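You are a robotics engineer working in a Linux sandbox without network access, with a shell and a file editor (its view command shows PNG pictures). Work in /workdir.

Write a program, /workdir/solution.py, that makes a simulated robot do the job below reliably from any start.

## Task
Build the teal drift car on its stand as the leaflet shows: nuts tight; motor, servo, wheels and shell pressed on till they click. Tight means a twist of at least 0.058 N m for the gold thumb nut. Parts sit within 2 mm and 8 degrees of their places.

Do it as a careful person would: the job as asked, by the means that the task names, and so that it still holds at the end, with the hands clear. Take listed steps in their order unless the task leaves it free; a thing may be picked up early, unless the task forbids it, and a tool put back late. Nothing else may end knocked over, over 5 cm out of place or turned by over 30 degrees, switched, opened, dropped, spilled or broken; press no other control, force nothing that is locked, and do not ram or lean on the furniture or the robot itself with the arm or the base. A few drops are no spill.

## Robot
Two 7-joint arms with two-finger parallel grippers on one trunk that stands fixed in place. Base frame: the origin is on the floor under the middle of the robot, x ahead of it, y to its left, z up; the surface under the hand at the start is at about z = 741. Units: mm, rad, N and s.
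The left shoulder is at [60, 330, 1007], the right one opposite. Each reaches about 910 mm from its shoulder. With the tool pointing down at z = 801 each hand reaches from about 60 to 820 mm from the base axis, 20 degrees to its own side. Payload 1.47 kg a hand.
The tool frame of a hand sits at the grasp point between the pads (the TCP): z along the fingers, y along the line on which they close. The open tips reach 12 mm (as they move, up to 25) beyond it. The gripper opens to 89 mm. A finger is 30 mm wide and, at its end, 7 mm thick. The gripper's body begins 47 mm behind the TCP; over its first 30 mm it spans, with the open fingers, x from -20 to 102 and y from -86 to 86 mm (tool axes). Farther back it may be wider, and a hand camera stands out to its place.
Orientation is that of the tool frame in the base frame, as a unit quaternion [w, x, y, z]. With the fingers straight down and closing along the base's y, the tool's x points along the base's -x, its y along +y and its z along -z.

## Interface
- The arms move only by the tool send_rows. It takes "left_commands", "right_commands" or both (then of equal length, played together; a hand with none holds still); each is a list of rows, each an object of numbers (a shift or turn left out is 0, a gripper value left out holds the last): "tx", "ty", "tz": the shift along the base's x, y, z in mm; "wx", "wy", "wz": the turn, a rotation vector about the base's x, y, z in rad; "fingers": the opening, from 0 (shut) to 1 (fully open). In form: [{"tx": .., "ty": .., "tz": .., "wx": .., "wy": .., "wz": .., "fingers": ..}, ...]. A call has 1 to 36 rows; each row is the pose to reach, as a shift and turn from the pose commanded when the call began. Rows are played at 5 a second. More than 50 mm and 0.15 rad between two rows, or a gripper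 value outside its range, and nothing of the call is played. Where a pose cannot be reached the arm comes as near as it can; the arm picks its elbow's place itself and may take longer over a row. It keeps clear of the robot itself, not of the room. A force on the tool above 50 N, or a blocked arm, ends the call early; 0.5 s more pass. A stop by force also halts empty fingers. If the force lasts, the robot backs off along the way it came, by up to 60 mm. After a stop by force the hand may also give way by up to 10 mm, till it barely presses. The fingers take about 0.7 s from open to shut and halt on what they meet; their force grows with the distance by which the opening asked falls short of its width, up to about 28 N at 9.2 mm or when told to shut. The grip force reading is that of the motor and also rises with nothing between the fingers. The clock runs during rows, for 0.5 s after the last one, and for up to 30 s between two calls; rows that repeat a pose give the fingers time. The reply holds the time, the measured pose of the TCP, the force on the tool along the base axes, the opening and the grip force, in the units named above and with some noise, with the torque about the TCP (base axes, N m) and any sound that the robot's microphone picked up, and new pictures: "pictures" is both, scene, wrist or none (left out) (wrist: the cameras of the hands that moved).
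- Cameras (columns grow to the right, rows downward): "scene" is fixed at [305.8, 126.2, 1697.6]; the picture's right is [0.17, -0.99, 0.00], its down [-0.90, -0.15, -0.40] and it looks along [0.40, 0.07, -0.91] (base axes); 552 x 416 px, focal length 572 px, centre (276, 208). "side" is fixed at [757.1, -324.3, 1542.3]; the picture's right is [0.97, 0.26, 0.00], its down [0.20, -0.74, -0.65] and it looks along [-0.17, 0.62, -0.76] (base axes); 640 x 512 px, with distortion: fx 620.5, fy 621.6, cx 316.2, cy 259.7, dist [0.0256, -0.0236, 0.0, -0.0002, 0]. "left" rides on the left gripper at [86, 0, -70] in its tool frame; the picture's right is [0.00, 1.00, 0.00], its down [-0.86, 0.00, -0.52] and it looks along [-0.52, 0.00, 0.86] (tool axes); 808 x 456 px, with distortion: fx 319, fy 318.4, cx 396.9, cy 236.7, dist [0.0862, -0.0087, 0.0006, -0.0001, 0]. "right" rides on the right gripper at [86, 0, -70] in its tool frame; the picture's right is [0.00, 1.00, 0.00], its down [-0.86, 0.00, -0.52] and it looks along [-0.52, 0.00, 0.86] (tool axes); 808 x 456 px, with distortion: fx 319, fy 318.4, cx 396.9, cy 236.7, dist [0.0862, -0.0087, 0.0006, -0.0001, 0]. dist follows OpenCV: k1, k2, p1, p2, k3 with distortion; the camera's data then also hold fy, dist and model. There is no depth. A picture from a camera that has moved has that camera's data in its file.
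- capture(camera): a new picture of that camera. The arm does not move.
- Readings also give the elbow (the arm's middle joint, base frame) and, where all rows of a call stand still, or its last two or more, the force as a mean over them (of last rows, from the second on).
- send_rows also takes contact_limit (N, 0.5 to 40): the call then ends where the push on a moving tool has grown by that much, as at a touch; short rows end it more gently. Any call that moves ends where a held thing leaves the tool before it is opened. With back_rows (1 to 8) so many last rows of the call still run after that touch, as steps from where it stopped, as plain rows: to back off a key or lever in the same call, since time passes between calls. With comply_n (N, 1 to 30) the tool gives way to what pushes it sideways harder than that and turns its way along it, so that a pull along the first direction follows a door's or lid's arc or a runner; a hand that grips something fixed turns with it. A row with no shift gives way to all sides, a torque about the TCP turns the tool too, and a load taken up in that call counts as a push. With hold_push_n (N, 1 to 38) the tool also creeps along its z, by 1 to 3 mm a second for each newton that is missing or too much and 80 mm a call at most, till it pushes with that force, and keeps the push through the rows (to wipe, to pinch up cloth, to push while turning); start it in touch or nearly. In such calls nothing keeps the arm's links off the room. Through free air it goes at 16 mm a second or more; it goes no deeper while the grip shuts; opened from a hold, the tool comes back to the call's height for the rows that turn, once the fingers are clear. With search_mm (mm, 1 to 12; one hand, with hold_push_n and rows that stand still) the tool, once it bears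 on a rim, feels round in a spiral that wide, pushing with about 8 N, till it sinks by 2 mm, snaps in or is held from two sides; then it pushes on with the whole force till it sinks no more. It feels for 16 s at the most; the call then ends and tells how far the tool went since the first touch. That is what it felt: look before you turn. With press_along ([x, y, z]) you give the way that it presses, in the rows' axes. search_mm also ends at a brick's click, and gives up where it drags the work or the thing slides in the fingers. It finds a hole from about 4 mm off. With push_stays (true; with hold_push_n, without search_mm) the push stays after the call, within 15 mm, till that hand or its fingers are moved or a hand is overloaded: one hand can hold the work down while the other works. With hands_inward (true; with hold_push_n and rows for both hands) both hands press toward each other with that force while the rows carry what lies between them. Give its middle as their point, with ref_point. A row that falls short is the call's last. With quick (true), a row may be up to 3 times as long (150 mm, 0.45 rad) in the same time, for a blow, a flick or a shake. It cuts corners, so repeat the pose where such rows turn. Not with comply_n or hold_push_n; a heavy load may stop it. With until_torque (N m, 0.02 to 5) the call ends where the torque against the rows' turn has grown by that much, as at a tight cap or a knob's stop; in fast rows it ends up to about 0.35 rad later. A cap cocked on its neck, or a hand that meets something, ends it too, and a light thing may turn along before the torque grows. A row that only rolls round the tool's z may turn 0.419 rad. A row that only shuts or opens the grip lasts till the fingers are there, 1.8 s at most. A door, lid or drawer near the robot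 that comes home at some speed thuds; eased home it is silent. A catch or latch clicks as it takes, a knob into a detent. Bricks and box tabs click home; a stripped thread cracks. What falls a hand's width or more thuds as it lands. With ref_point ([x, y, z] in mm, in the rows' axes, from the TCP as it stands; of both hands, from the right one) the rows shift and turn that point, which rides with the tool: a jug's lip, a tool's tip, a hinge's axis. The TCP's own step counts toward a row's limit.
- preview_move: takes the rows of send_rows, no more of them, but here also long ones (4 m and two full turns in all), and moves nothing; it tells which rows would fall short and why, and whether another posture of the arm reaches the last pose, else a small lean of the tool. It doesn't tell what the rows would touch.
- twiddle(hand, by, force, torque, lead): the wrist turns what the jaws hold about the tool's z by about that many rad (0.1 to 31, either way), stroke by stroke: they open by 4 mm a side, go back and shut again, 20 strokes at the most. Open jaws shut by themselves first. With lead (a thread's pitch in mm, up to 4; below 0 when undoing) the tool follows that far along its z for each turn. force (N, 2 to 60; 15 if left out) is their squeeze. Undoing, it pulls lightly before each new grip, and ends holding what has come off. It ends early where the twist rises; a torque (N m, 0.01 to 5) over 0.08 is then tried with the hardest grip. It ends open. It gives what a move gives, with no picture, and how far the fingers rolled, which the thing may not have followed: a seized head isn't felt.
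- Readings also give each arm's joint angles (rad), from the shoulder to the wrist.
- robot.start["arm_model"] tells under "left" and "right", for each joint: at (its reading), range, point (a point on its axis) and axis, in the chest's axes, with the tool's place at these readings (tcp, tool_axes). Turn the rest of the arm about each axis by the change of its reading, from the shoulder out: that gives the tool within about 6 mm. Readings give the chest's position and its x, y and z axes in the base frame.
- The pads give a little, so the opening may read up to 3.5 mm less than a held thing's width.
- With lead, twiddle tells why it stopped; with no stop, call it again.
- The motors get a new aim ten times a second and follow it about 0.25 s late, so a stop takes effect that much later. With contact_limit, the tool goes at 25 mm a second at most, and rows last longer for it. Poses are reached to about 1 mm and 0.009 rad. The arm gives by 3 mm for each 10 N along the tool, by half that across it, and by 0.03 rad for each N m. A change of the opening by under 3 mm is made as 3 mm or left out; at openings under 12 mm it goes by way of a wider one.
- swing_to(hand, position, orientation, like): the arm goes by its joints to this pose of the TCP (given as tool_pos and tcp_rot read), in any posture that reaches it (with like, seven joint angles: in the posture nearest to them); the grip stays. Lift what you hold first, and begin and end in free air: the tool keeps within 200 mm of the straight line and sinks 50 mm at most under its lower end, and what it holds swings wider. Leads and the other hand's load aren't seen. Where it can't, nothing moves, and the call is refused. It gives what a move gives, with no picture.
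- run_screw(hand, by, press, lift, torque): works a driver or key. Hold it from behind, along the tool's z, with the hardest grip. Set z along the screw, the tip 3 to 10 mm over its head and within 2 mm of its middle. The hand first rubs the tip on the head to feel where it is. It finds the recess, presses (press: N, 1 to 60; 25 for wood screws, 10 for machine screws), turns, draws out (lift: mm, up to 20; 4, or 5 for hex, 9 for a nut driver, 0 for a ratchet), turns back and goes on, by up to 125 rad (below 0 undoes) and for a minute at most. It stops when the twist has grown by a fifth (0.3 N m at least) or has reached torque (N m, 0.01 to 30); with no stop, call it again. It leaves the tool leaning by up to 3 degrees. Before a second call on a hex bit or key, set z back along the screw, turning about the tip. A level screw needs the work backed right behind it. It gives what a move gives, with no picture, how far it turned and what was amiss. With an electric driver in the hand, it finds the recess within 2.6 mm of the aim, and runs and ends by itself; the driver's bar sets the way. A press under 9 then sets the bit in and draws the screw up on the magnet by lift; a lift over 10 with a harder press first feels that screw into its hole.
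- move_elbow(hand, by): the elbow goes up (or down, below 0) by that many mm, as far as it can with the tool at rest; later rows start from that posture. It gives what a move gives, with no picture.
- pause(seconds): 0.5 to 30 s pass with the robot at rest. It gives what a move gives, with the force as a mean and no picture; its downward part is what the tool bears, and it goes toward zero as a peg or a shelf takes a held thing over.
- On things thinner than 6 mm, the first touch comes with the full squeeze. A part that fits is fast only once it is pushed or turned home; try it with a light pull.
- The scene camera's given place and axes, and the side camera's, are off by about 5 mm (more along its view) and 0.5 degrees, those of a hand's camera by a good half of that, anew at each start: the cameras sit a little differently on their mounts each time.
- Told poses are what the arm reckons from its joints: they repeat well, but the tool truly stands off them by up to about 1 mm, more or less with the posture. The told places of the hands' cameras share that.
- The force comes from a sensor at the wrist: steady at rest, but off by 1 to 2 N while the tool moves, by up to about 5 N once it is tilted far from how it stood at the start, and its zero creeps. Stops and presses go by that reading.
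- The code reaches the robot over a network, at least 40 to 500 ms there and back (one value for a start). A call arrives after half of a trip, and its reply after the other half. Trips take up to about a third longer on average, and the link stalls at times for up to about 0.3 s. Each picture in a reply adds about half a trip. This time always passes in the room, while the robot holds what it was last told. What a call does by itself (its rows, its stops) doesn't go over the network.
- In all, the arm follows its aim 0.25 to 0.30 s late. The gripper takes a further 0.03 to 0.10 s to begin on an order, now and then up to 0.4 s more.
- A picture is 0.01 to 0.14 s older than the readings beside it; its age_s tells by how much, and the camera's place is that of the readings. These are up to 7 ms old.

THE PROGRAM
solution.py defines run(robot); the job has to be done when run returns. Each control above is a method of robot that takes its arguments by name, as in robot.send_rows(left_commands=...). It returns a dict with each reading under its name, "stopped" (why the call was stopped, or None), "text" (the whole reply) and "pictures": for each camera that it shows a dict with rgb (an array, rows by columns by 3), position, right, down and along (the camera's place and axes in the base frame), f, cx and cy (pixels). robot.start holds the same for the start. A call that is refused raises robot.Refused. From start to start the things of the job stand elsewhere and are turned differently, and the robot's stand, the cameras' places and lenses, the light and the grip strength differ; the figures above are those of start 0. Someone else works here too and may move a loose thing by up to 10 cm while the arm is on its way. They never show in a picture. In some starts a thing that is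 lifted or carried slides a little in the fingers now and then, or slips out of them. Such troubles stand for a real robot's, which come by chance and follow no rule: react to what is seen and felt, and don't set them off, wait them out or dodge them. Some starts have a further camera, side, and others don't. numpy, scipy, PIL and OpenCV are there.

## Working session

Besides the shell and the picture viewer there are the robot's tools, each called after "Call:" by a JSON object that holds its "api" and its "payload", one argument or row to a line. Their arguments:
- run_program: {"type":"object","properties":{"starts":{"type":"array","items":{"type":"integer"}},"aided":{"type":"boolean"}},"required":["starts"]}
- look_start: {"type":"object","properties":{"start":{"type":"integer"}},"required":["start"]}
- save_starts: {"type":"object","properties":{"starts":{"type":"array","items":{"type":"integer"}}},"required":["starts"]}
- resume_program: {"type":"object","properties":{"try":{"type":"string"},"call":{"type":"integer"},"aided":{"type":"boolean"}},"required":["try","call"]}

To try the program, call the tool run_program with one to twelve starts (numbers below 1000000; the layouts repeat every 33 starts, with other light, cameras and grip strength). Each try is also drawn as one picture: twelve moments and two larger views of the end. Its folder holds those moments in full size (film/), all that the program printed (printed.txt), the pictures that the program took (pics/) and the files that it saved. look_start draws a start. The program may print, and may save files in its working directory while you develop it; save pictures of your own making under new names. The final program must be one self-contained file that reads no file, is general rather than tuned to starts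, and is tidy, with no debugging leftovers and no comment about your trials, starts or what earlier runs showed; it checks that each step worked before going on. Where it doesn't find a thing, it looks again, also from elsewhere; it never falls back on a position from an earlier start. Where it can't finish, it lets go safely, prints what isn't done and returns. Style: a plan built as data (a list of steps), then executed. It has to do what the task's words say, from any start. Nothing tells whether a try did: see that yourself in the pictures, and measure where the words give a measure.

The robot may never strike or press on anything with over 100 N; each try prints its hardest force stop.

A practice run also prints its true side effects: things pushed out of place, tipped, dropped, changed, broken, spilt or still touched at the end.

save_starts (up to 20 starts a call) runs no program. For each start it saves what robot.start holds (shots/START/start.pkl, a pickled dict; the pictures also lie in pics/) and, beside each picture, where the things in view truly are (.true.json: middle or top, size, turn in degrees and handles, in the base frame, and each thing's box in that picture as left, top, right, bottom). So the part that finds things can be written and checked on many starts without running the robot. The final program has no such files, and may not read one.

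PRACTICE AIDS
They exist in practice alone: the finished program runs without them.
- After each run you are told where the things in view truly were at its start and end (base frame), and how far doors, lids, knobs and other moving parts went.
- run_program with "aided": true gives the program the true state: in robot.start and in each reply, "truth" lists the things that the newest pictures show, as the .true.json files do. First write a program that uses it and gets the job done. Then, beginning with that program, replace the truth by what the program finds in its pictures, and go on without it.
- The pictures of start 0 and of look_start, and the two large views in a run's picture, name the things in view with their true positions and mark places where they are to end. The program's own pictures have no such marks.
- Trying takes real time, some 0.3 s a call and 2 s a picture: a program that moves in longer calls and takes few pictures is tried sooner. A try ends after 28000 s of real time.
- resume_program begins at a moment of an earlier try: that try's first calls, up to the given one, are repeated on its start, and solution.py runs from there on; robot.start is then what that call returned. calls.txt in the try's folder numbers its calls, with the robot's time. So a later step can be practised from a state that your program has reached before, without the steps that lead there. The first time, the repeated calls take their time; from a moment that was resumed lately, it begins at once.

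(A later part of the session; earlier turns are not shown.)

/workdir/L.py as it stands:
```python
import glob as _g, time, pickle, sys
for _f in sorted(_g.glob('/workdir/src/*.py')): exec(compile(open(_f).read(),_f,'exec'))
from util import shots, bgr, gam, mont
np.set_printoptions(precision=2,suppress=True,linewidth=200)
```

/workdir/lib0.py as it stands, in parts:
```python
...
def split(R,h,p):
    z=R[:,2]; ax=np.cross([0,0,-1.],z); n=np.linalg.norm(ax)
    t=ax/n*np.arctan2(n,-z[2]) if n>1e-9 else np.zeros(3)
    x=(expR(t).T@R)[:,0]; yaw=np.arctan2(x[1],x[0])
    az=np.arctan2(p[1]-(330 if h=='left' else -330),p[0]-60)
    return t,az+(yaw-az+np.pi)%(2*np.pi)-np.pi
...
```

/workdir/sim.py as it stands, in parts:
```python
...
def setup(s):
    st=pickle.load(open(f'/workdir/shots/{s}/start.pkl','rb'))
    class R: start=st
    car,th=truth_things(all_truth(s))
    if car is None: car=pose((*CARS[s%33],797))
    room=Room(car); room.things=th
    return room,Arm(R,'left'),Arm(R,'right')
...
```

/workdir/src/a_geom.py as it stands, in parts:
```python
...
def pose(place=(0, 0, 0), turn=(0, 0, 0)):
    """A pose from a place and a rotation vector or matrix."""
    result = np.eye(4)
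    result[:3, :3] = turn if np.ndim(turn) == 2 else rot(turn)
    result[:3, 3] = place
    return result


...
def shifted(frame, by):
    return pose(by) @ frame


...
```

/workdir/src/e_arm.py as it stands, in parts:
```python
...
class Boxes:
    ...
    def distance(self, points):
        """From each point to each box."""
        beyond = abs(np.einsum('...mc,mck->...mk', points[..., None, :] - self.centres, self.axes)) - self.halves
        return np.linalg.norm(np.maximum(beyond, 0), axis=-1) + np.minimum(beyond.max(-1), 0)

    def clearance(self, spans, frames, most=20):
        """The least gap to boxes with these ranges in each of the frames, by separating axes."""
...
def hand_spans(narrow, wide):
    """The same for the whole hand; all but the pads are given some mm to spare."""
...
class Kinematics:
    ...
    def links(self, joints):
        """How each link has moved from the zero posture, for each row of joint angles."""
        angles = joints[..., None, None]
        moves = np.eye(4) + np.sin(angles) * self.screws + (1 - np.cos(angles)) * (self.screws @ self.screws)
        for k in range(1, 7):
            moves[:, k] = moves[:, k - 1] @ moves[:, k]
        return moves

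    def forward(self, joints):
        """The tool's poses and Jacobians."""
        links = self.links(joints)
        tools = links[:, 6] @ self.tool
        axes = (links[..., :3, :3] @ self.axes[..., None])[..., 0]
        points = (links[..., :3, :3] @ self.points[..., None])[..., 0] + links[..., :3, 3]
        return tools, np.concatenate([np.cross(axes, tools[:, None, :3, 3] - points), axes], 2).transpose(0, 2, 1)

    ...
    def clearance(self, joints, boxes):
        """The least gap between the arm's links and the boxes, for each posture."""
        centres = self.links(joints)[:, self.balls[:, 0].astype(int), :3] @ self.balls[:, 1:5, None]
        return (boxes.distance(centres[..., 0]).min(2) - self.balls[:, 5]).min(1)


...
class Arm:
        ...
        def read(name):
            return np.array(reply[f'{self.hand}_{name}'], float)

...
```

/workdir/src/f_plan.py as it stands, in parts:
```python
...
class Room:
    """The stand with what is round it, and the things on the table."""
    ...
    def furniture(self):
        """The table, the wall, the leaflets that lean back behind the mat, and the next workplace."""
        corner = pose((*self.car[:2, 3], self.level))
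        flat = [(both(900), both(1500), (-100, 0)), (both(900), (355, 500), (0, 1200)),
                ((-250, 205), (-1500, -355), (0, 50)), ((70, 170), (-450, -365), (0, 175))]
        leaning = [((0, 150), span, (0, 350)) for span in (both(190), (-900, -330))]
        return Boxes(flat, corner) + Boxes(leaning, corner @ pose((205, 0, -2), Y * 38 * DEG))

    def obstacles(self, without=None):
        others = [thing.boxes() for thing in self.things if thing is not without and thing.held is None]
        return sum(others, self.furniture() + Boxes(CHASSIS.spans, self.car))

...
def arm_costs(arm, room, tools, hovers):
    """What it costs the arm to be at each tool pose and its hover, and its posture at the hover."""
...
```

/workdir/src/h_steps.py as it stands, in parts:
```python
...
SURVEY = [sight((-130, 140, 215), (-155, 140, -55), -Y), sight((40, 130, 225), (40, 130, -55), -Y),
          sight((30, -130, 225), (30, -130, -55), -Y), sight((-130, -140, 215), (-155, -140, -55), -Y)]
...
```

Call:
{"api": "run_program", "payload": {
  "starts": [0,1,2,3,4,5,6,7,8,9,10,11],
  "aided": true
}}

```text
start 0: the program ran to its end; ended at 27 s after 14 calls; force stops 0; side effects: none; picture: runs/017_start0/film.png
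truly, at the start (base frame, mm): green speed controller middle [696.0, 243.0, 747.0], turned 74.0 degrees; yellow battery middle [754.0, 169.0, 747.0], turned -38.0 degrees; pink foam bumper middle [814.0, 257.0, 747.0], turned 127.0 degrees; red top deck middle [730.0, 80.0, 754.0], turned -54.0 degrees; orange kit motor middle [662.0, 352.0, 750.0], turned -43.0 degrees; blue steering servo middle [581.0, 421.0, 749.0], turned 67.0 degrees; gold thumb nut middle [692.0, 302.0, 748.0], turned 158.0 degrees; gold thumb nut middle [501.0, -35.0, 748.0], turned 90.0 degrees; white-spoked kit wheel middle [534.0, 281.0, 758.0], turned 11.0 degrees; white-spoked kit wheel middle [577.0, 289.0, 758.0], turned 11.0 degrees; white-spoked kit wheel middle [632.0, -10.0, 758.0], turned -179.0 degrees; white-spoked kit wheel middle [676.0, -10.0, 758.0], turned -179.0 degrees; teal body shell middle [566.0, 89.0, 764.0], turned -121.0 degrees; wheel rack middle [653.0, -10.0, 746.0], turned -89.0 degrees; wheel rack middle [555.0, 285.0, 746.0], turned -79.0 degrees; kit chassis middle [656.0, 175.0, 810.0], turned -90.0 degrees
truly, at the end (base frame, mm): green speed controller middle [696.0, 243.0, 747.0], turned 74.0 degrees; yellow battery middle [754.0, 169.0, 747.0], turned -38.0 degrees; pink foam bumper middle [814.0, 257.0, 747.0], turned 127.0 degrees; red top deck middle [730.0, 80.0, 754.0], turned -54.0 degrees; orange kit motor middle [662.0, 352.0, 750.0], turned -43.0 degrees; blue steering servo middle [581.0, 421.0, 749.0], turned 67.0 degrees; gold thumb nut middle [692.0, 302.0, 748.0], turned 158.0 degrees; gold thumb nut middle [501.0, -35.0, 748.0], turned 90.0 degrees; white-spoked kit wheel middle [534.0, 281.0, 758.0], turned 11.0 degrees; white-spoked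 kit wheel middle [577.0, 289.0, 758.0], turned 11.0 degrees; white-spoked kit wheel middle [632.0, -10.0, 758.0], turned -179.0 degrees; white-spoked kit wheel middle [676.0, -10.0, 758.0], turned -179.0 degrees; teal body shell middle [566.0, 89.0, 764.0], turned -121.0 degrees; kit chassis middle [656.0, 175.0, 810.0], turned -90.0 degrees; deck rest middle [730.0, 80.0, 747.0], turned -54.0 degrees; wheel rack middle [555.0, 285.0, 746.0], turned -79.0 degrees
car [657.22 182.8  797.07] [0.04 0.02 0.17] 0.6118032786885246
mount [ 0.18 -1.28  2.18 -0.25 -0.07  0.09] 741.6950902079836 1093 14 time_s: 26.4
le

start 1: the program ran to its end; ended at 4 s after 1 calls; force stops 0; side effects: none; picture: runs/017_start1/film.png
truly, at the start (base frame, mm): green speed controller middle [426.0, 123.0, 745.0], turned -82.0 degrees; yellow battery middle [564.0, 231.0, 747.0], turned -132.0 degrees; pink foam bumper middle [585.0, 174.0, 747.0], turned 162.0 degrees; red top deck middle [768.0, 29.0, 754.0], turned -56.0 degrees; orange kit motor middle [662.0, 54.0, 750.0], turned 17.0 degrees; blue steering servo middle [679.0, 333.0, 749.0], turned -33.0 degrees; gold thumb nut middle [800.0, 168.0, 748.0], turned 114.0 degrees; gold thumb nut middle [619.0, 62.0, 748.0], turned -23.0 degrees; white-spoked kit wheel middle [660.0, 208.0, 758.0], turned -25.0 degrees; white-spoked kit wheel middle [700.0, 190.0, 758.0], turned -25.0 degrees; white-spoked kit wheel middle [612.0, 9.0, 758.0], turned 175.0 degrees; white-spoked kit wheel middle [656.0, 5.0, 758.0], turned 175.0 degrees; teal body shell middle [641.0, -109.0, 764.0], turned 50.0 degrees; kit chassis middle [655.0, 125.0, 810.0], turned -90.0 degrees; green start lamp middle [540.0, -340.0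, 755.0], turned -81.0 degrees; wheel rack middle [679.0, 199.0, 746.0], turned -115.0 degrees
truly, at the end (base frame, mm): green speed controller middle [426.0, 123.0, 745.0], turned -82.0 degrees; yellow battery middle [564.0, 231.0, 747.0], turned -132.0 degrees; pink foam bumper middle [585.0, 174.0, 747.0], turned 162.0 degrees; red top deck middle [768.0, 29.0, 754.0], turned -56.0 degrees; orange kit motor middle [662.0, 54.0, 750.0], turned 17.0 degrees; blue steering servo middle [679.0, 333.0, 749.0], turned -33.0 degrees; gold thumb nut middle [800.0, 168.0, 748.0], turned 114.0 degrees; gold thumb nut middle [619.0, 62.0, 748.0], turned -23.0 degrees; white-spoked kit wheel middle [660.0, 208.0, 758.0], turned -25.0 degrees; white-spoked kit wheel middle [700.0, 190.0, 758.0], turned -25.0 degrees; white-spoked kit wheel middle [612.0, 9.0, 758.0], turned 175.0 degrees; white-spoked kit wheel middle [656.0, 5.0, 758.0], turned 175.0 degrees; teal body shell middle [641.0, -109.0, 764.0], turned 50.0 degrees; green start lamp middle [540.0, -340.0, 755.0], turned -81.0 degrees; yellow start lamp middle [593.0, -375.0, 755.0], turned -95.0 degrees; red start lamp middle [608.0, -310.0, 755.0], turned -84.0 degrees
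car [650.95 133.79 797.44] [ 0.02 -0.08 -0.22] 0.6383989145183175
Traceback (most recent call last):
  File "solution.py", line 1398, in run
    job.go(job.left, shifted(tool, job.room.car[:3, 3]))
    ~~~~~~^^^^^^^^^^^^^^^^^^^^^^^^^^^^^^^^^^^^^^^^^^^^^^
  File "solution.py", line 1141, in go
    self.travel(arm, tool, postures[0])
    ~~~~~~~~~~~^^^^^^^^^^^^^^^^^^^^^^^^
  File "solution.py", line 1133, in travel
    for frame, posture in route(arm, self.room, goal, joints, arm.load):
                          ~~~~~^^^^^^^^^^^^^^^^^^^^^^^^^^^^^^^^^^^^^^^^
  File "solution.py", line 1004, in route
    raise Trouble('no clear way for the arm')
<run_path>.Trouble: no clear way for the arm

start 2: the program ran to its end; ended at 22 s after 13 calls; force stops 0; side effects: none; picture: runs/017_start2/film.png
truly, at the start (base frame, mm): green speed controller middle [432.0, 151.0, 745.0], turned -16.0 degrees; yellow battery middle [513.0, 244.0, 747.0], turned -61.0 degrees; pink foam bumper middle [765.0, 465.0, 747.0], turned -36.0 degrees; red top deck middle [680.0, 72.0, 754.0], turned -120.0 degrees; orange kit motor middle [550.0, 140.0, 750.0], turned -116.0 degrees; blue steering servo middle [663.0, 284.0, 749.0], turned 61.0 degrees; gold thumb nut middle [759.0, 369.0, 748.0], turned 22.0 degrees; gold thumb nut middle [448.0, -11.0, 746.0], turned 179.0 degrees; white-spoked kit wheel middle [563.0, 345.0, 758.0], turned -12.0 degrees; white-spoked kit wheel middle [606.0, 335.0, 758.0], turned -12.0 degrees; white-spoked kit wheel middle [590.0, 13.0, 758.0], turned -176.0 degrees; white-spoked kit wheel middle [634.0, 16.0, 758.0], turned -176.0 degrees; teal body shell middle [779.0, 237.0, 764.0], turned 178.0 degrees; wheel rack middle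 [583.0, 340.0, 746.0], turned -102.0 degrees; wheel rack middle [611.0, 14.0, 746.0], turned -86.0 degrees; kit chassis middle [655.0, 175.0, 810.0], turned -90.0 degrees
truly, at the end (base frame, mm): green speed controller middle [432.0, 151.0, 745.0], turned -16.0 degrees; yellow battery middle [513.0, 244.0, 747.0], turned -61.0 degrees; pink foam bumper middle [765.0, 465.0, 747.0], turned -36.0 degrees; red top deck middle [680.0, 72.0, 754.0], turned -120.0 degrees; orange kit motor middle [550.0, 140.0, 750.0], turned -116.0 degrees; blue steering servo middle [663.0, 284.0, 749.0], turned 61.0 degrees; gold thumb nut middle [759.0, 369.0, 748.0], turned 22.0 degrees; gold thumb nut middle [448.0, -11.0, 746.0], turned 179.0 degrees; white-spoked kit wheel middle [563.0, 345.0, 758.0], turned -12.0 degrees; white-spoked kit wheel middle [606.0, 335.0, 758.0], turned -12.0 degrees; white-spoked kit wheel middle [590.0, 13.0, 758.0], turned -176.0 degrees; white-spoked kit wheel middle [634.0, 16.0, 758.0], turned -176.0 degrees; teal body shell middle [779.0, 237.0, 764.0], turned 178.0 degrees; kit chassis middle [655.0, 175.0, 810.0], turned -90.0 degrees; deck rest middle [680.0, 72.0, 747.0], turned -120.0 degrees; wheel rack middle [583.0, 340.0, 746.0], turned -102.0 degrees
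car [652.5  174.02 796.6 ] [ 0.07 -0.01  0.2 ] 0.7263444520081688
mount [ 1.22  1.01  4.57  0.06 -0.02 -0.45] 741.9911545881581 1168 13 time_s: 22.0
le

start 3: the program ran to its end; ended at 23 s after 13 calls; force stops 0; side effects: none; picture: runs/017_start3/film.png
truly, at the start (base frame, mm): green speed controller middle [790.0, 350.0, 747.0], turned 44.0 degrees; yellow battery middle [730.0, 230.0, 747.0], turned 30.0 degrees; pink foam bumper middle [684.0, 363.0, 747.0], turned 2.0 degrees; red top deck middle [763.0, 13.0, 754.0], turned -80.0 degrees; orange kit motor middle [777.0, 306.0, 750.0], turned 10.0 degrees; blue steering servo middle [709.0, 299.0, 749.0], turned -173.0 degrees; gold thumb nut middle [761.0, 159.0, 748.0], turned 22.0 degrees; gold thumb nut middle [793.0, 112.0, 748.0], turned -16.0 degrees; white-spoked kit wheel middle [536.0, 274.0, 758.0], turned 14.0 degrees; white-spoked kit wheel middle [579.0, 285.0, 758.0], turned 14.0 degrees; white-spoked kit wheel middle [587.0, 73.0, 758.0], turned 147.0 degrees; white-spoked kit wheel middle [623.0, 49.0, 758.0], turned 147.0 degrees; teal body shell middle [601.0, -60.0, 764.0], turned 70.0 degrees; wheel rack middle [557.0, 279.0, 746.0], turned -76.0 degrees; kit chassis middle [655.0, 125.0, 810.0], turned -90.0 degrees; wheel rack middle [604.0, 61.0, 746.0], turned -123.0 degrees
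truly, at the end (base frame, mm): green speed controller middle [790.0, 350.0, 747.0], turned 44.0 degrees; yellow battery middle [730.0, 230.0, 747.0], turned 30.0 degrees; pink foam bumper middle [684.0, 363.0, 747.0], turned 2.0 degrees; red top deck middle [763.0, 13.0, 754.0], turned -80.0 degrees; orange kit motor middle [777.0, 306.0, 750.0], turned 10.0 degrees; blue steering servo middle [709.0, 299.0, 749.0], turned -173.0 degrees; gold thumb nut middle [761.0, 159.0, 748.0], turned 22.0 degrees; gold thumb nut middle [793.0, 112.0, 748.0], turned -16.0 degrees; white-spoked kit wheel middle [536.0, 274.0, 758.0], turned 14.0 degrees; white-spoked kit wheel middle [579.0, 285.0, 758.0], turned 14.0 degrees; white-spoked kit wheel middle [587.0, 73.0, 758.0], turned 147.0 degrees; white-spoked kit wheel middle [623.0, 49.0, 758.0], turned 147.0 degrees; teal body shell middle [601.0, -60.0, 764.0], turned 70.0 degrees; kit chassis middle [655.0, 125.0, 810.0], turned -90.0 degrees; wheel rack middle [604.0, 61.0, 746.0], turned -123.0 degrees; wheel rack middle [557.0, 279.0, 746.0], turned -76.0 degrees
car [644.13 129.8  796.59] [ 0.02 -0.    0.58] 0.6130434782608696
mount [ 0.11 -1.88 -2.17 -0.09  0.04 -0.24] 742.2865750305818 1206 13 time_s: 22.4
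le

start 4: the program ran to its end; ended at 25 s after 14 calls; force stops 0; side effects: none; picture: runs/017_start4/film.png
truly, at the start (base frame, mm): green speed controller middle [519.0, 103.0, 747.0], turned 11.0 degrees; yellow battery middle [754.0, 68.0, 747.0], turned 42.0 degrees; pink foam bumper middle [566.0, 147.0, 747.0], turned -59.0 degrees; red top deck middle [759.0, -2.0, 754.0], turned -82.0 degrees; orange kit motor middle [627.0, 55.0, 750.0], turned 140.0 degrees; blue steering servo middle [649.0, 169.0, 749.0], turned -167.0 degrees; gold thumb nut middle [653.0, 280.0, 748.0], turned -140.0 degrees; gold thumb nut middle [559.0, 90.0, 748.0], turned 69.0 degrees; white-spoked kit wheel middle [547.0, 233.0, 758.0], turned -5.0 degrees; white-spoked kit wheel middle [591.0, 229.0, 758.0], turned -5.0 degrees; white-spoked kit wheel middle [537.0, -39.0, 758.0], turned -161.0 degrees; white-spoked kit wheel middle [579.0, -24.0, 758.0], turned -161.0 degrees; teal body shell middle [707.0, -74.0, 764.0], turned 84.0 degrees; wheel rack middle [568.0, 231.0, 746.0], turned -95.0 degrees; kit chassis middle [655.0, 125.0, 810.0], turned -90.0 degrees; wheel rack middle [557.0, -32.0, 746.0], turned -71.0 degrees
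truly, at the end (base frame, mm): green speed controller middle [519.0, 103.0, 747.0], turned 11.0 degrees; yellow battery middle [754.0, 68.0, 747.0], turned 42.0 degrees; pink foam bumper middle [566.0, 147.0, 747.0], turned -59.0 degrees; red top deck middle [759.0, -2.0, 754.0], turned -82.0 degrees; orange kit motor middle [627.0, 55.0, 750.0], turned 140.0 degrees; gold thumb nut middle [653.0, 280.0, 748.0], turned -140.0 degrees; gold thumb nut middle [559.0, 90.0, 748.0], turned 69.0 degrees; white-spoked kit wheel middle [547.0, 233.0, 758.0], turned -5.0 degrees; white-spoked kit wheel middle [591.0, 229.0, 758.0], turned -5.0 degrees; white-spoked kit wheel middle [537.0, -39.0, 758.0], turned -161.0 degrees; white-spoked kit wheel middle [579.0, -24.0, 758.0], turned -161.0 degrees; teal body shell middle [707.0, -74.0, 764.0], turned 84.0 degrees; kit chassis middle [655.0, 125.0, 810.0], turned -90.0 degrees; wheel rack middle [568.0, 231.0, 746.0], turned -95.0 degrees; deck rest middle [759.0, -2.0, 747.0], turned -82.0 degrees; wheel rack middle [557.0, -32.0, 746.0], turned -71.0 degrees
car [647.27 134.68 797.07] [ 0.02 -0.04  0.22] 0.6082345601996257
mount [-1.23 -0.46 -0.25  0.08 -0.01 -0.29] 741.9848562098663 1197 14 time_s: 24.5
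le

start 5: the program ran to its end; ended at 26 s after 13 calls; force stops 0; side effects: none; picture: runs/017_start5/film.png
truly, at the start (base frame, mm): green speed controller middle [659.0, 481.0, 747.0], turned 27.0 degrees; yellow battery middle [629.0, 381.0, 747.0], turned -78.0 degrees; pink foam bumper middle [796.0, 214.0, 747.0], turned 110.0 degrees; red top deck middle [797.0, 61.0, 754.0], turned -90.0 degrees; orange kit motor middle [753.0, 228.0, 750.0], turned -123.0 degrees; blue steering servo middle [644.0, 332.0, 749.0], turned 12.0 degrees; gold thumb nut middle [702.0, 63.0, 748.0], turned 40.0 degrees; gold thumb nut middle [896.0, 296.0, 746.0], turned 136.0 degrees; white-spoked kit wheel middle [630.0, 269.0, 758.0], turned -34.0 degrees; white-spoked kit wheel middle [667.0, 244.0, 758.0], turned -34.0 degrees; white-spoked kit wheel middle [581.0, 92.0, 758.0], turned 176.0 degrees; white-spoked kit wheel middle [625.0, 89.0, 758.0], turned 176.0 degrees; teal body shell middle [799.0, -64.0, 764.0], turned -127.0 degrees; wheel rack middle [648.0, 257.0, 746.0], turned -124.0 degrees; kit chassis middle [706.0, 175.0, 810.0], turned -90.0 degrees; wheel rack middle [603.0, 90.0, 746.0], turned -94.0 degrees
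truly, at the end (base frame, mm): green speed controller middle [659.0, 481.0, 747.0], turned 27.0 degrees; yellow battery middle [629.0, 381.0, 747.0], turned -78.0 degrees; pink foam bumper middle [796.0, 214.0, 747.0], turned 110.0 degrees; red top deck middle [797.0, 61.0, 754.0], turned -90.0 degrees; orange kit motor middle [753.0, 228.0, 750.0], turned -123.0 degrees; blue steering servo middle [644.0, 332.0, 749.0], turned 12.0 degrees; gold thumb nut middle [702.0, 63.0, 748.0], turned 40.0 degrees; gold thumb nut middle [896.0, 296.0, 746.0], turned 136.0 degrees; white-spoked kit wheel middle [630.0, 269.0, 758.0], turned -34.0 degrees; white-spoked kit wheel middle [667.0, 244.0, 758.0], turned -34.0 degrees; white-spoked kit wheel middle [581.0, 92.0, 758.0], turned 176.0 degrees; white-spoked kit wheel middle [625.0, 89.0, 758.0], turned 176.0 degrees; teal body shell middle [799.0, -64.0, 764.0], turned -127.0 degrees; kit chassis middle [706.0, 175.0, 810.0], turned -90.0 degrees; wheel rack middle [648.0, 257.0, 746.0], turned -124.0 degrees; wheel rack middle [603.0, 90.0, 746.0], turned -94.0 degrees
car [693.13 172.16 796.53] [ 0.01  0.09 -0.25] 0.7032819825853985
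mount [ 0.26 -1.56 -6.13 -0.15  0.57 -0.07] 742.2436716867218 1218 13 time_s: 24.7
le

start 6: the program ran to its end; ended at 22 s after 13 calls; force stops 0; side effects: none; picture: runs/017_start6/film.png
truly, at the start (base frame, mm): green speed controller middle [513.0, 239.0, 747.0], turned 13.0 degrees; yellow battery middle [672.0, 47.0, 747.0], turned 92.0 degrees; pink foam bumper middle [587.0, 309.0, 747.0], turned 99.0 degrees; red top deck middle [717.0, -13.0, 754.0], turned -90.0 degrees; orange kit motor middle [604.0, -78.0, 750.0], turned -156.0 degrees; blue steering servo middle [705.0, 212.0, 749.0], turned -123.0 degrees; gold thumb nut middle [805.0, 231.0, 748.0], turned -51.0 degrees; gold thumb nut middle [511.0, 59.0, 748.0], turned -12.0 degrees; white-spoked kit wheel middle [603.0, 240.0, 758.0], turned -26.0 degrees; white-spoked kit wheel middle [642.0, 221.0, 758.0], turned -26.0 degrees; white-spoked kit wheel middle [548.0, 17.0, 758.0], turned 176.0 degrees; white-spoked kit wheel middle [592.0, 14.0, 758.0], turned 176.0 degrees; teal body shell middle [785.0, -140.0, 764.0], turned -14.0 degrees; wheel rack middle [570.0, 15.0, 746.0], turned -94.0 degrees; kit chassis middle [655.0, 125.0, 810.0], turned -90.0 degrees; wheel rack middle [622.0, 231.0, 746.0], turned -116.0 degrees
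truly, at the end (base frame, mm): green speed controller middle [513.0, 239.0, 747.0], turned 13.0 degrees; yellow battery middle [672.0, 47.0, 747.0], turned 92.0 degrees; pink foam bumper middle [587.0, 309.0, 747.0], turned 99.0 degrees; red top deck middle [717.0, -13.0, 754.0], turned -90.0 degrees; orange kit motor middle [604.0, -78.0, 750.0], turned -156.0 degrees; blue steering servo middle [705.0, 212.0, 749.0], turned -123.0 degrees; gold thumb nut middle [805.0, 231.0, 748.0], turned -51.0 degrees; gold thumb nut middle [511.0, 59.0, 748.0], turned -12.0 degrees; white-spoked kit wheel middle [603.0, 240.0, 758.0], turned -26.0 degrees; white-spoked kit wheel middle [642.0, 221.0, 758.0], turned -26.0 degrees; white-spoked kit wheel middle [548.0, 17.0, 758.0], turned 176.0 degrees; white-spoked kit wheel middle [592.0, 14.0, 758.0], turned 176.0 degrees; teal body shell middle [785.0, -140.0, 764.0], turned -14.0 degrees; kit chassis middle [655.0, 125.0, 810.0], turned -90.0 degrees; wheel rack middle [622.0, 231.0, 746.0], turned -116.0 degrees; wheel rack middle [570.0, 15.0, 746.0], turned -94.0 degrees
car [653.84 126.52 796.72] [ 0.04 -0.04 -0.26] 0.626633478531425
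mount [ 1.08 -1.57 -6.38 -0.2   0.25  0.17] 741.1729391486201 1193 13 time_s: 22.0
le

start 7: the program ran to its end; ended at 21 s after 13 calls; force stops 0; side effects: none; picture: runs/017_start7/film.png
truly, at the start (base frame, mm): green speed controller middle [707.0, 221.0, 747.0], turned 103.0 degrees; yellow battery middle [545.0, 136.0, 747.0], turned 45.0 degrees; pink foam bumper middle [570.0, 402.0, 747.0], turned 81.0 degrees; red top deck middle [744.0, 43.0, 754.0], turned -111.0 degrees; orange kit motor middle [634.0, 239.0, 750.0], turned -113.0 degrees; blue steering servo middle [668.0, 372.0, 749.0], turned 93.0 degrees; gold thumb nut middle [711.0, 365.0, 748.0], turned -169.0 degrees; gold thumb nut middle [461.0, 46.0, 746.0], turned 47.0 degrees; white-spoked kit wheel middle [627.0, 317.0, 758.0], turned -23.0 degrees; white-spoked kit wheel middle [668.0, 300.0, 758.0], turned -23.0 degrees; white-spoked kit wheel middle [624.0, 21.0, 758.0], turned -171.0 degrees; white-spoked kit wheel middle [667.0, 28.0, 758.0], turned -171.0 degrees; teal body shell middle [544.0, -121.0, 764.0], turned 131.0 degrees; wheel rack middle [647.0, 309.0, 746.0], turned -113.0 degrees; kit chassis middle [655.0, 125.0, 810.0], turned -90.0 degrees
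truly, at the end (base frame, mm): green speed controller middle [707.0, 221.0, 747.0], turned 103.0 degrees; yellow battery middle [545.0, 136.0, 747.0], turned 45.0 degrees; pink foam bumper middle [570.0, 402.0, 747.0], turned 81.0 degrees; red top deck middle [744.0, 43.0, 754.0], turned -111.0 degrees; orange kit motor middle [634.0, 239.0, 750.0], turned -113.0 degrees; blue steering servo middle [668.0, 372.0, 749.0], turned 93.0 degrees; gold thumb nut middle [711.0, 365.0, 748.0], turned -169.0 degrees; gold thumb nut middle [461.0, 46.0, 746.0], turned 47.0 degrees; white-spoked kit wheel middle [627.0, 317.0, 758.0], turned -23.0 degrees; white-spoked kit wheel middle [668.0, 300.0, 758.0], turned -23.0 degrees; white-spoked kit wheel middle [624.0, 21.0, 758.0], turned -171.0 degrees; white-spoked kit wheel middle [667.0, 28.0, 758.0], turned -171.0 degrees; teal body shell middle [544.0, -121.0, 764.0], turned 131.0 degrees; kit chassis middle [655.0, 125.0, 810.0], turned -90.0 degrees; wheel rack middle [645.0, 24.0, 746.0], turned -80.0 degrees; deck rest middle [744.0, 43.0, 747.0], turned -111.0 degrees
car [664.73 121.45 797.04] [ 0.03 -0.02  0.15] 0.7163724893487523
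mount [-0.18  3.16 -0.46  0.27  0.22 -0.24] 742.2622935147893 1124 13 time_s: 21.1
le

start 8: the program ran to its end; ended at 23 s after 13 calls; force stops 0; side effects: none; picture: runs/017_start8/film.png
truly, at the start (base frame, mm): green speed controller middle [567.0, 162.0, 747.0], turned -148.0 degrees; yellow battery middle [751.0, 316.0, 747.0], turned 40.0 degrees; pink foam bumper middle [617.0, 64.0, 747.0], turned -83.0 degrees; red top deck middle [691.0, 35.0, 754.0], turned -108.0 degrees; orange kit motor middle [760.0, 240.0, 750.0], turned 171.0 degrees; blue steering servo middle [435.0, 181.0, 747.0], turned 35.0 degrees; gold thumb nut middle [426.0, -23.0, 746.0], turned -61.0 degrees; gold thumb nut middle [743.0, 128.0, 748.0], turned -8.0 degrees; white-spoked kit wheel middle [611.0, 244.0, 758.0], turned 2.0 degrees; white-spoked kit wheel middle [655.0, 245.0, 758.0], turned 2.0 degrees; white-spoked kit wheel middle [653.0, -62.0, 758.0], turned -175.0 degrees; white-spoked kit wheel middle [697.0, -58.0, 758.0], turned -175.0 degrees; teal body shell middle [624.0, -196.0, 764.0], turned -136.0 degrees; kit chassis middle [656.0, 125.0, 810.0], turned -90.0 degrees; wheel rack middle [632.0, 245.0, 746.0], turned -88.0 degrees; deck rest middle [691.0, 35.0, 747.0], turned -108.0 degrees
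truly, at the end (base frame, mm): green speed controller middle [567.0, 162.0, 747.0], turned -148.0 degrees; yellow battery middle [751.0, 316.0, 747.0], turned 40.0 degrees; pink foam bumper middle [617.0, 64.0, 747.0], turned -83.0 degrees; red top deck middle [691.0, 35.0, 754.0], turned -108.0 degrees; orange kit motor middle [760.0, 240.0, 750.0], turned 171.0 degrees; blue steering servo middle [435.0, 181.0, 747.0], turned 35.0 degrees; gold thumb nut middle [426.0, -23.0, 746.0], turned -61.0 degrees; gold thumb nut middle [743.0, 128.0, 748.0], turned -8.0 degrees; white-spoked kit wheel middle [611.0, 244.0, 758.0], turned 2.0 degrees; white-spoked kit wheel middle [655.0, 245.0, 758.0], turned 2.0 degrees; white-spoked kit wheel middle [653.0, -62.0, 758.0], turned -175.0 degrees; white-spoked kit wheel middle [697.0, -58.0, 758.0], turned -175.0 degrees; teal body shell middle [624.0, -196.0, 764.0], turned -136.0 degrees; kit chassis middle [656.0, 125.0, 810.0], turned -90.0 degrees; deck rest middle [691.0, 35.0, 747.0], turned -108.0 degrees; wheel rack middle [632.0, 245.0, 746.0], turned -88.0 degrees
car [649.24 124.05 796.83] [-0.01  0.01 -0.32] 0.6910621761658031
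mount [-0.52  1.47  2.44 -0.3  -0.22  0.16] 741.848796359144 1260 13 time_s: 22.3
le

start 9: the program ran to its end; ended at 22 s after 13 calls; force stops 0; side effects: none; picture: runs/017_start9/film.png
truly, at the start (base frame, mm): green speed controller middle [702.0, 273.0, 747.0], turned 139.0 degrees; yellow battery middle [499.0, 123.0, 747.0], turned -172.0 degrees; pink foam bumper middle [636.0, 335.0, 747.0], turned -65.0 degrees; red top deck middle [761.0, -12.0, 754.0], turned -64.0 degrees; orange kit motor middle [627.0, 402.0, 750.0], turned -14.0 degrees; blue steering servo middle [564.0, 247.0, 749.0], turned -1.0 degrees; gold thumb nut middle [465.0, 87.0, 746.0], turned 121.0 degrees; gold thumb nut middle [772.0, 61.0, 748.0], turned 174.0 degrees; white-spoked kit wheel middle [626.0, 185.0, 758.0], turned 4.0 degrees; white-spoked kit wheel middle [670.0, 187.0, 758.0], turned 4.0 degrees; white-spoked kit wheel middle [547.0, 29.0, 758.0], turned -171.0 degrees; white-spoked kit wheel middle [590.0, 36.0, 758.0], turned -171.0 degrees; teal body shell middle [669.0, -159.0, 764.0], turned -155.0 degrees; green start lamp middle [540.0, -340.0, 755.0], turned -81.0 degrees; red start lamp middle [608.0, -310.0, 755.0], turned -84.0 degrees; wheel rack middle [568.0, 32.0, 746.0], turned -81.0 degrees
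truly, at the end (base frame, mm): green speed controller middle [702.0, 273.0, 747.0], turned 139.0 degrees; yellow battery middle [499.0, 123.0, 747.0], turned -172.0 degrees; pink foam bumper middle [636.0, 335.0, 747.0], turned -65.0 degrees; red top deck middle [761.0, -12.0, 754.0], turned -64.0 degrees; orange kit motor middle [627.0, 402.0, 750.0], turned -14.0 degrees; blue steering servo middle [564.0, 247.0, 749.0], turned -1.0 degrees; gold thumb nut middle [465.0, 87.0, 746.0], turned 121.0 degrees; gold thumb nut middle [772.0, 61.0, 748.0], turned 174.0 degrees; white-spoked kit wheel middle [626.0, 185.0, 758.0], turned 4.0 degrees; white-spoked kit wheel middle [670.0, 187.0, 758.0], turned 4.0 degrees; white-spoked kit wheel middle [547.0, 29.0, 758.0], turned -171.0 degrees; white-spoked kit wheel middle [590.0, 36.0, 758.0], turned -171.0 degrees; teal body shell middle [669.0, -159.0, 764.0], turned -155.0 degrees; kit chassis middle [655.0, 125.0, 810.0], turned -90.0 degrees; wheel rack middle [647.0, 186.0, 746.0], turned -86.0 degrees; wheel rack middle [568.0, 32.0, 746.0], turned -81.0 degrees
car [654.58 124.96 797.24] [ 0.08 -0.06 -0.16] 0.6132665832290363
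mount [ 0.48 -0.75  0.06 -0.51  0.2   0.03] 741.7580742580344 1266 13 time_s: 21.4
le

start 10: the program ran to its end; ended at 26 s after 13 calls; force stops 0; side effects: none; picture: runs/017_start10/film.png
truly, at the start (base frame, mm): green speed controller middle [742.0, 143.0, 747.0], turned 83.0 degrees; yellow battery middle [631.0, 383.0, 747.0], turned 174.0 degrees; pink foam bumper middle [726.0, 45.0, 747.0], turned 87.0 degrees; red top deck middle [761.0, -9.0, 754.0], turned -98.0 degrees; orange kit motor middle [432.0, 151.0, 748.0], turned 176.0 degrees; blue steering servo middle [558.0, 120.0, 749.0], turned 171.0 degrees; gold thumb nut middle [755.0, 105.0, 748.0], turned -89.0 degrees; gold thumb nut middle [622.0, -30.0, 748.0], turned 162.0 degrees; white-spoked kit wheel middle [548.0, 277.0, 758.0], turned -14.0 degrees; white-spoked kit wheel middle [591.0, 266.0, 758.0], turned -14.0 degrees; white-spoked kit wheel middle [626.0, 21.0, 758.0], turned -168.0 degrees; white-spoked kit wheel middle [669.0, 30.0, 758.0], turned -168.0 degrees; teal body shell middle [584.0, -143.0, 764.0], turned 95.0 degrees; wheel rack middle [569.0, 271.0, 746.0], turned -104.0 degrees; kit chassis middle [655.0, 125.0, 810.0], turned -90.0 degrees; green start lamp middle [540.0, -340.0, 755.0], turned -81.0 degrees
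truly, at the end (base frame, mm): green speed controller middle [742.0, 143.0, 747.0], turned 83.0 degrees; yellow battery middle [631.0, 383.0, 747.0], turned 174.0 degrees; pink foam bumper middle [726.0, 45.0, 747.0], turned 87.0 degrees; red top deck middle [761.0, -9.0, 754.0], turned -98.0 degrees; orange kit motor middle [432.0, 151.0, 748.0], turned 176.0 degrees; blue steering servo middle [558.0, 120.0, 749.0], turned 171.0 degrees; gold thumb nut middle [755.0, 105.0, 748.0], turned -89.0 degrees; gold thumb nut middle [622.0, -30.0, 748.0], turned 162.0 degrees; white-spoked kit wheel middle [548.0, 277.0, 758.0], turned -14.0 degrees; white-spoked kit wheel middle [591.0, 266.0, 758.0], turned -14.0 degrees; white-spoked kit wheel middle [626.0, 21.0, 758.0], turned -168.0 degrees; white-spoked kit wheel middle [669.0, 30.0, 758.0], turned -168.0 degrees; teal body shell middle [584.0, -143.0, 764.0], turned 95.0 degrees; kit chassis middle [655.0, 125.0, 810.0], turned -90.0 degrees; wheel rack middle [647.0, 25.0, 746.0], turned -78.0 degrees; deck rest middle [761.0, -9.0, 747.0], turned -98.0 degrees
car [668.22 117.1  796.86] [-0.   -0.01 -0.29] 0.6560052219321149
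mount [-0.11  1.15  3.06 -0.3   0.13 -0.35] 741.72556150208 1176 13 time_s: 25.3
le

start 11: the program ran to its end; ended at 4 s after 1 calls; force stops 0; side effects: none; picture: runs/017_start11/film.png
truly, at the start (base frame, mm): green speed controller middle [758.0, 61.0, 747.0], turned -21.0 degrees; yellow battery middle [600.0, 371.0, 747.0], turned -100.0 degrees; pink foam bumper middle [479.0, 281.0, 746.0], turned 136.0 degrees; red top deck middle [783.0, 9.0, 754.0], turned -129.0 degrees; orange kit motor middle [780.0, -96.0, 750.0], turned -135.0 degrees; blue steering servo middle [611.0, 209.0, 749.0], turned 164.0 degrees; gold thumb nut middle [461.0, -6.0, 746.0], turned -99.0 degrees; gold thumb nut middle [721.0, -175.0, 748.0], turned 172.0 degrees; white-spoked kit wheel middle [578.0, 307.0, 758.0], turned -27.0 degrees; white-spoked kit wheel middle [617.0, 288.0, 758.0], turned -27.0 degrees; white-spoked kit wheel middle [586.0, 66.0, 758.0], turned 147.0 degrees; white-spoked kit wheel middle [623.0, 42.0, 758.0], turned 147.0 degrees; teal body shell middle [615.0, -95.0, 764.0], turned -3.0 degrees; kit chassis middle [655.0, 125.0, 810.0], turned -90.0 degrees; wheel rack middle [597.0, 298.0, 746.0], turned -117.0 degrees; green start lamp middle [540.0, -340.0, 755.0], turned -81.0 degrees
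truly, at the end (base frame, mm): green speed controller middle [758.0, 61.0, 747.0], turned -21.0 degrees; yellow battery middle [600.0, 371.0, 747.0], turned -100.0 degrees; pink foam bumper middle [479.0, 281.0, 746.0], turned 136.0 degrees; red top deck middle [783.0, 9.0, 754.0], turned -129.0 degrees; orange kit motor middle [780.0, -96.0, 750.0], turned -135.0 degrees; blue steering servo middle [611.0, 209.0, 749.0], turned 164.0 degrees; gold thumb nut middle [461.0, -6.0, 746.0], turned -99.0 degrees; gold thumb nut middle [721.0, -175.0, 748.0], turned 172.0 degrees; white-spoked kit wheel middle [578.0, 307.0, 758.0], turned -27.0 degrees; white-spoked kit wheel middle [617.0, 288.0, 758.0], turned -27.0 degrees; white-spoked kit wheel middle [586.0, 66.0, 758.0], turned 147.0 degrees; white-spoked kit wheel middle [623.0, 42.0, 758.0], turned 147.0 degrees; teal body shell middle [615.0, -95.0, 764.0], turned -3.0 degrees; green start lamp middle [540.0, -340.0, 755.0], turned -81.0 degrees; yellow start lamp middle [593.0, -375.0, 755.0], turned -95.0 degrees; red start lamp middle [608.0, -310.0, 755.0], turned -84.0 degrees
car [649.47 133.36 796.98] [0.06 0.07 0.47] 0.71881461061337
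Traceback (most recent call last):
  File "solution.py", line 1398, in run
    job.go(job.left, shifted(tool, job.room.car[:3, 3]))
    ~~~~~~^^^^^^^^^^^^^^^^^^^^^^^^^^^^^^^^^^^^^^^^^^^^^^
  File "solution.py", line 1141, in go
    self.travel(arm, tool, postures[0])
    ~~~~~~~~~~~^^^^^^^^^^^^^^^^^^^^^^^^
  File "solution.py", line 1133, in travel
    for frame, posture in route(arm, self.room, goal, joints, arm.load):
                          ~~~~~^^^^^^^^^^^^^^^^^^^^^^^^^^^^^^^^^^^^^^^^
  File "solution.py", line 1004, in route
    raise Trouble('no clear way for the arm')
<run_path>.Trouble: no clear way for the arm
```

```bash
cd /workdir; cat > t.py <<'EOF'
exec(open('sim.py').read().split("if __name__")[0])
for s,c in ((1,(650.95,133.79)),(11,(649.5,133.4))):
    room,L,R=setup(s); room=Room(pose((*c,797)))
    g=shifted(SURVEY[0],room.car[:3,3])
    cst,p=arm_costs(L,room,g[None],g[None]); print(cst,p,L.joints)
    P=np.linspace(L.joints,p[0],25); T=L.model.forward(P)[0]
    print(L.model.clearance(P,room.furniture()).round())
    print(room.obstacles().clearance(hand_spans(88,88),T).round())
    b=L.model.links(L.joints[None])[:, L.model.balls[:, 0].astype(int), :3] @ L.model.balls[:, 1:5, None]
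    d=room.furniture().distance(b[...,0]).min(2)[0]-L.model.balls[:,5]
    k=d.argmin(); print(b[0,k,:,0],L.model.balls[k])
EOF
python3 t.py; ls runs/017_start0; python3 -c "
import json;print(open('/workdir/shots/1/pics/000_scene.json').read())"
```

```text
[0.39] [[ 0.14 -0.33  0.    2.73 -0.2   0.3   0.31]] [ 0.22 -0.44  0.03  2.17  0.02  1.42 -2.89]
[ 4.  4.  5.  6.  7.  7.  8.  9. 10. 10. 11. 12. 12. 13. 14. 14. 15. 16. 16. 17. 18. 18. 19. 20. 20.]
[20. 20. 20. 20. 20. 20. 20. 20. 20. 20. 20. 20. 20. 20. 20. 20. 20. 20. 20. 20. 20. 20. 20. 20. 20.]
[ -76.24  437.27 1342.35] [   2.   60.  405. 1377.    1.   48.]
[0.47] [[ 0.14 -0.34  0.    2.73 -0.2   0.31  0.31]] [ 0.3  -0.4  -0.01  1.99 -0.    1.55 -2.85]
[-3. -2. -1. -0.  1.  2.  3.  4.  5.  6.  6.  7.  8.  9. 10. 11. 12. 13. 14. 15. 16. 17. 18. 18. 19.]
[20. 20. 20. 20. 20. 20. 20. 20. 20. 20. 20. 20. 20. 20. 20. 20. 20. 20. 20. 20. 20. 20. 20. 20. 20.]
[ -55.08  443.79 1348.08] [   2.   60.  405. 1377.    1.   48.]
calls.txt
film
film.png
log.pkl
pics
printed.txt
solution.py
view001.pkl
view002.pkl
view003.pkl
view004.pkl
view005.pkl
view006.pkl
{"position": [420.2, -4.1, 1815.3], "right": [0.6415, -0.7671, 0.0], "down": [-0.7499, -0.6271, -0.2108], "along": [0.1617, 0.1352, -0.9775], "f": 474.5, "cx": 276.0, "cy": 208.0, "age_s": 0.038}
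```

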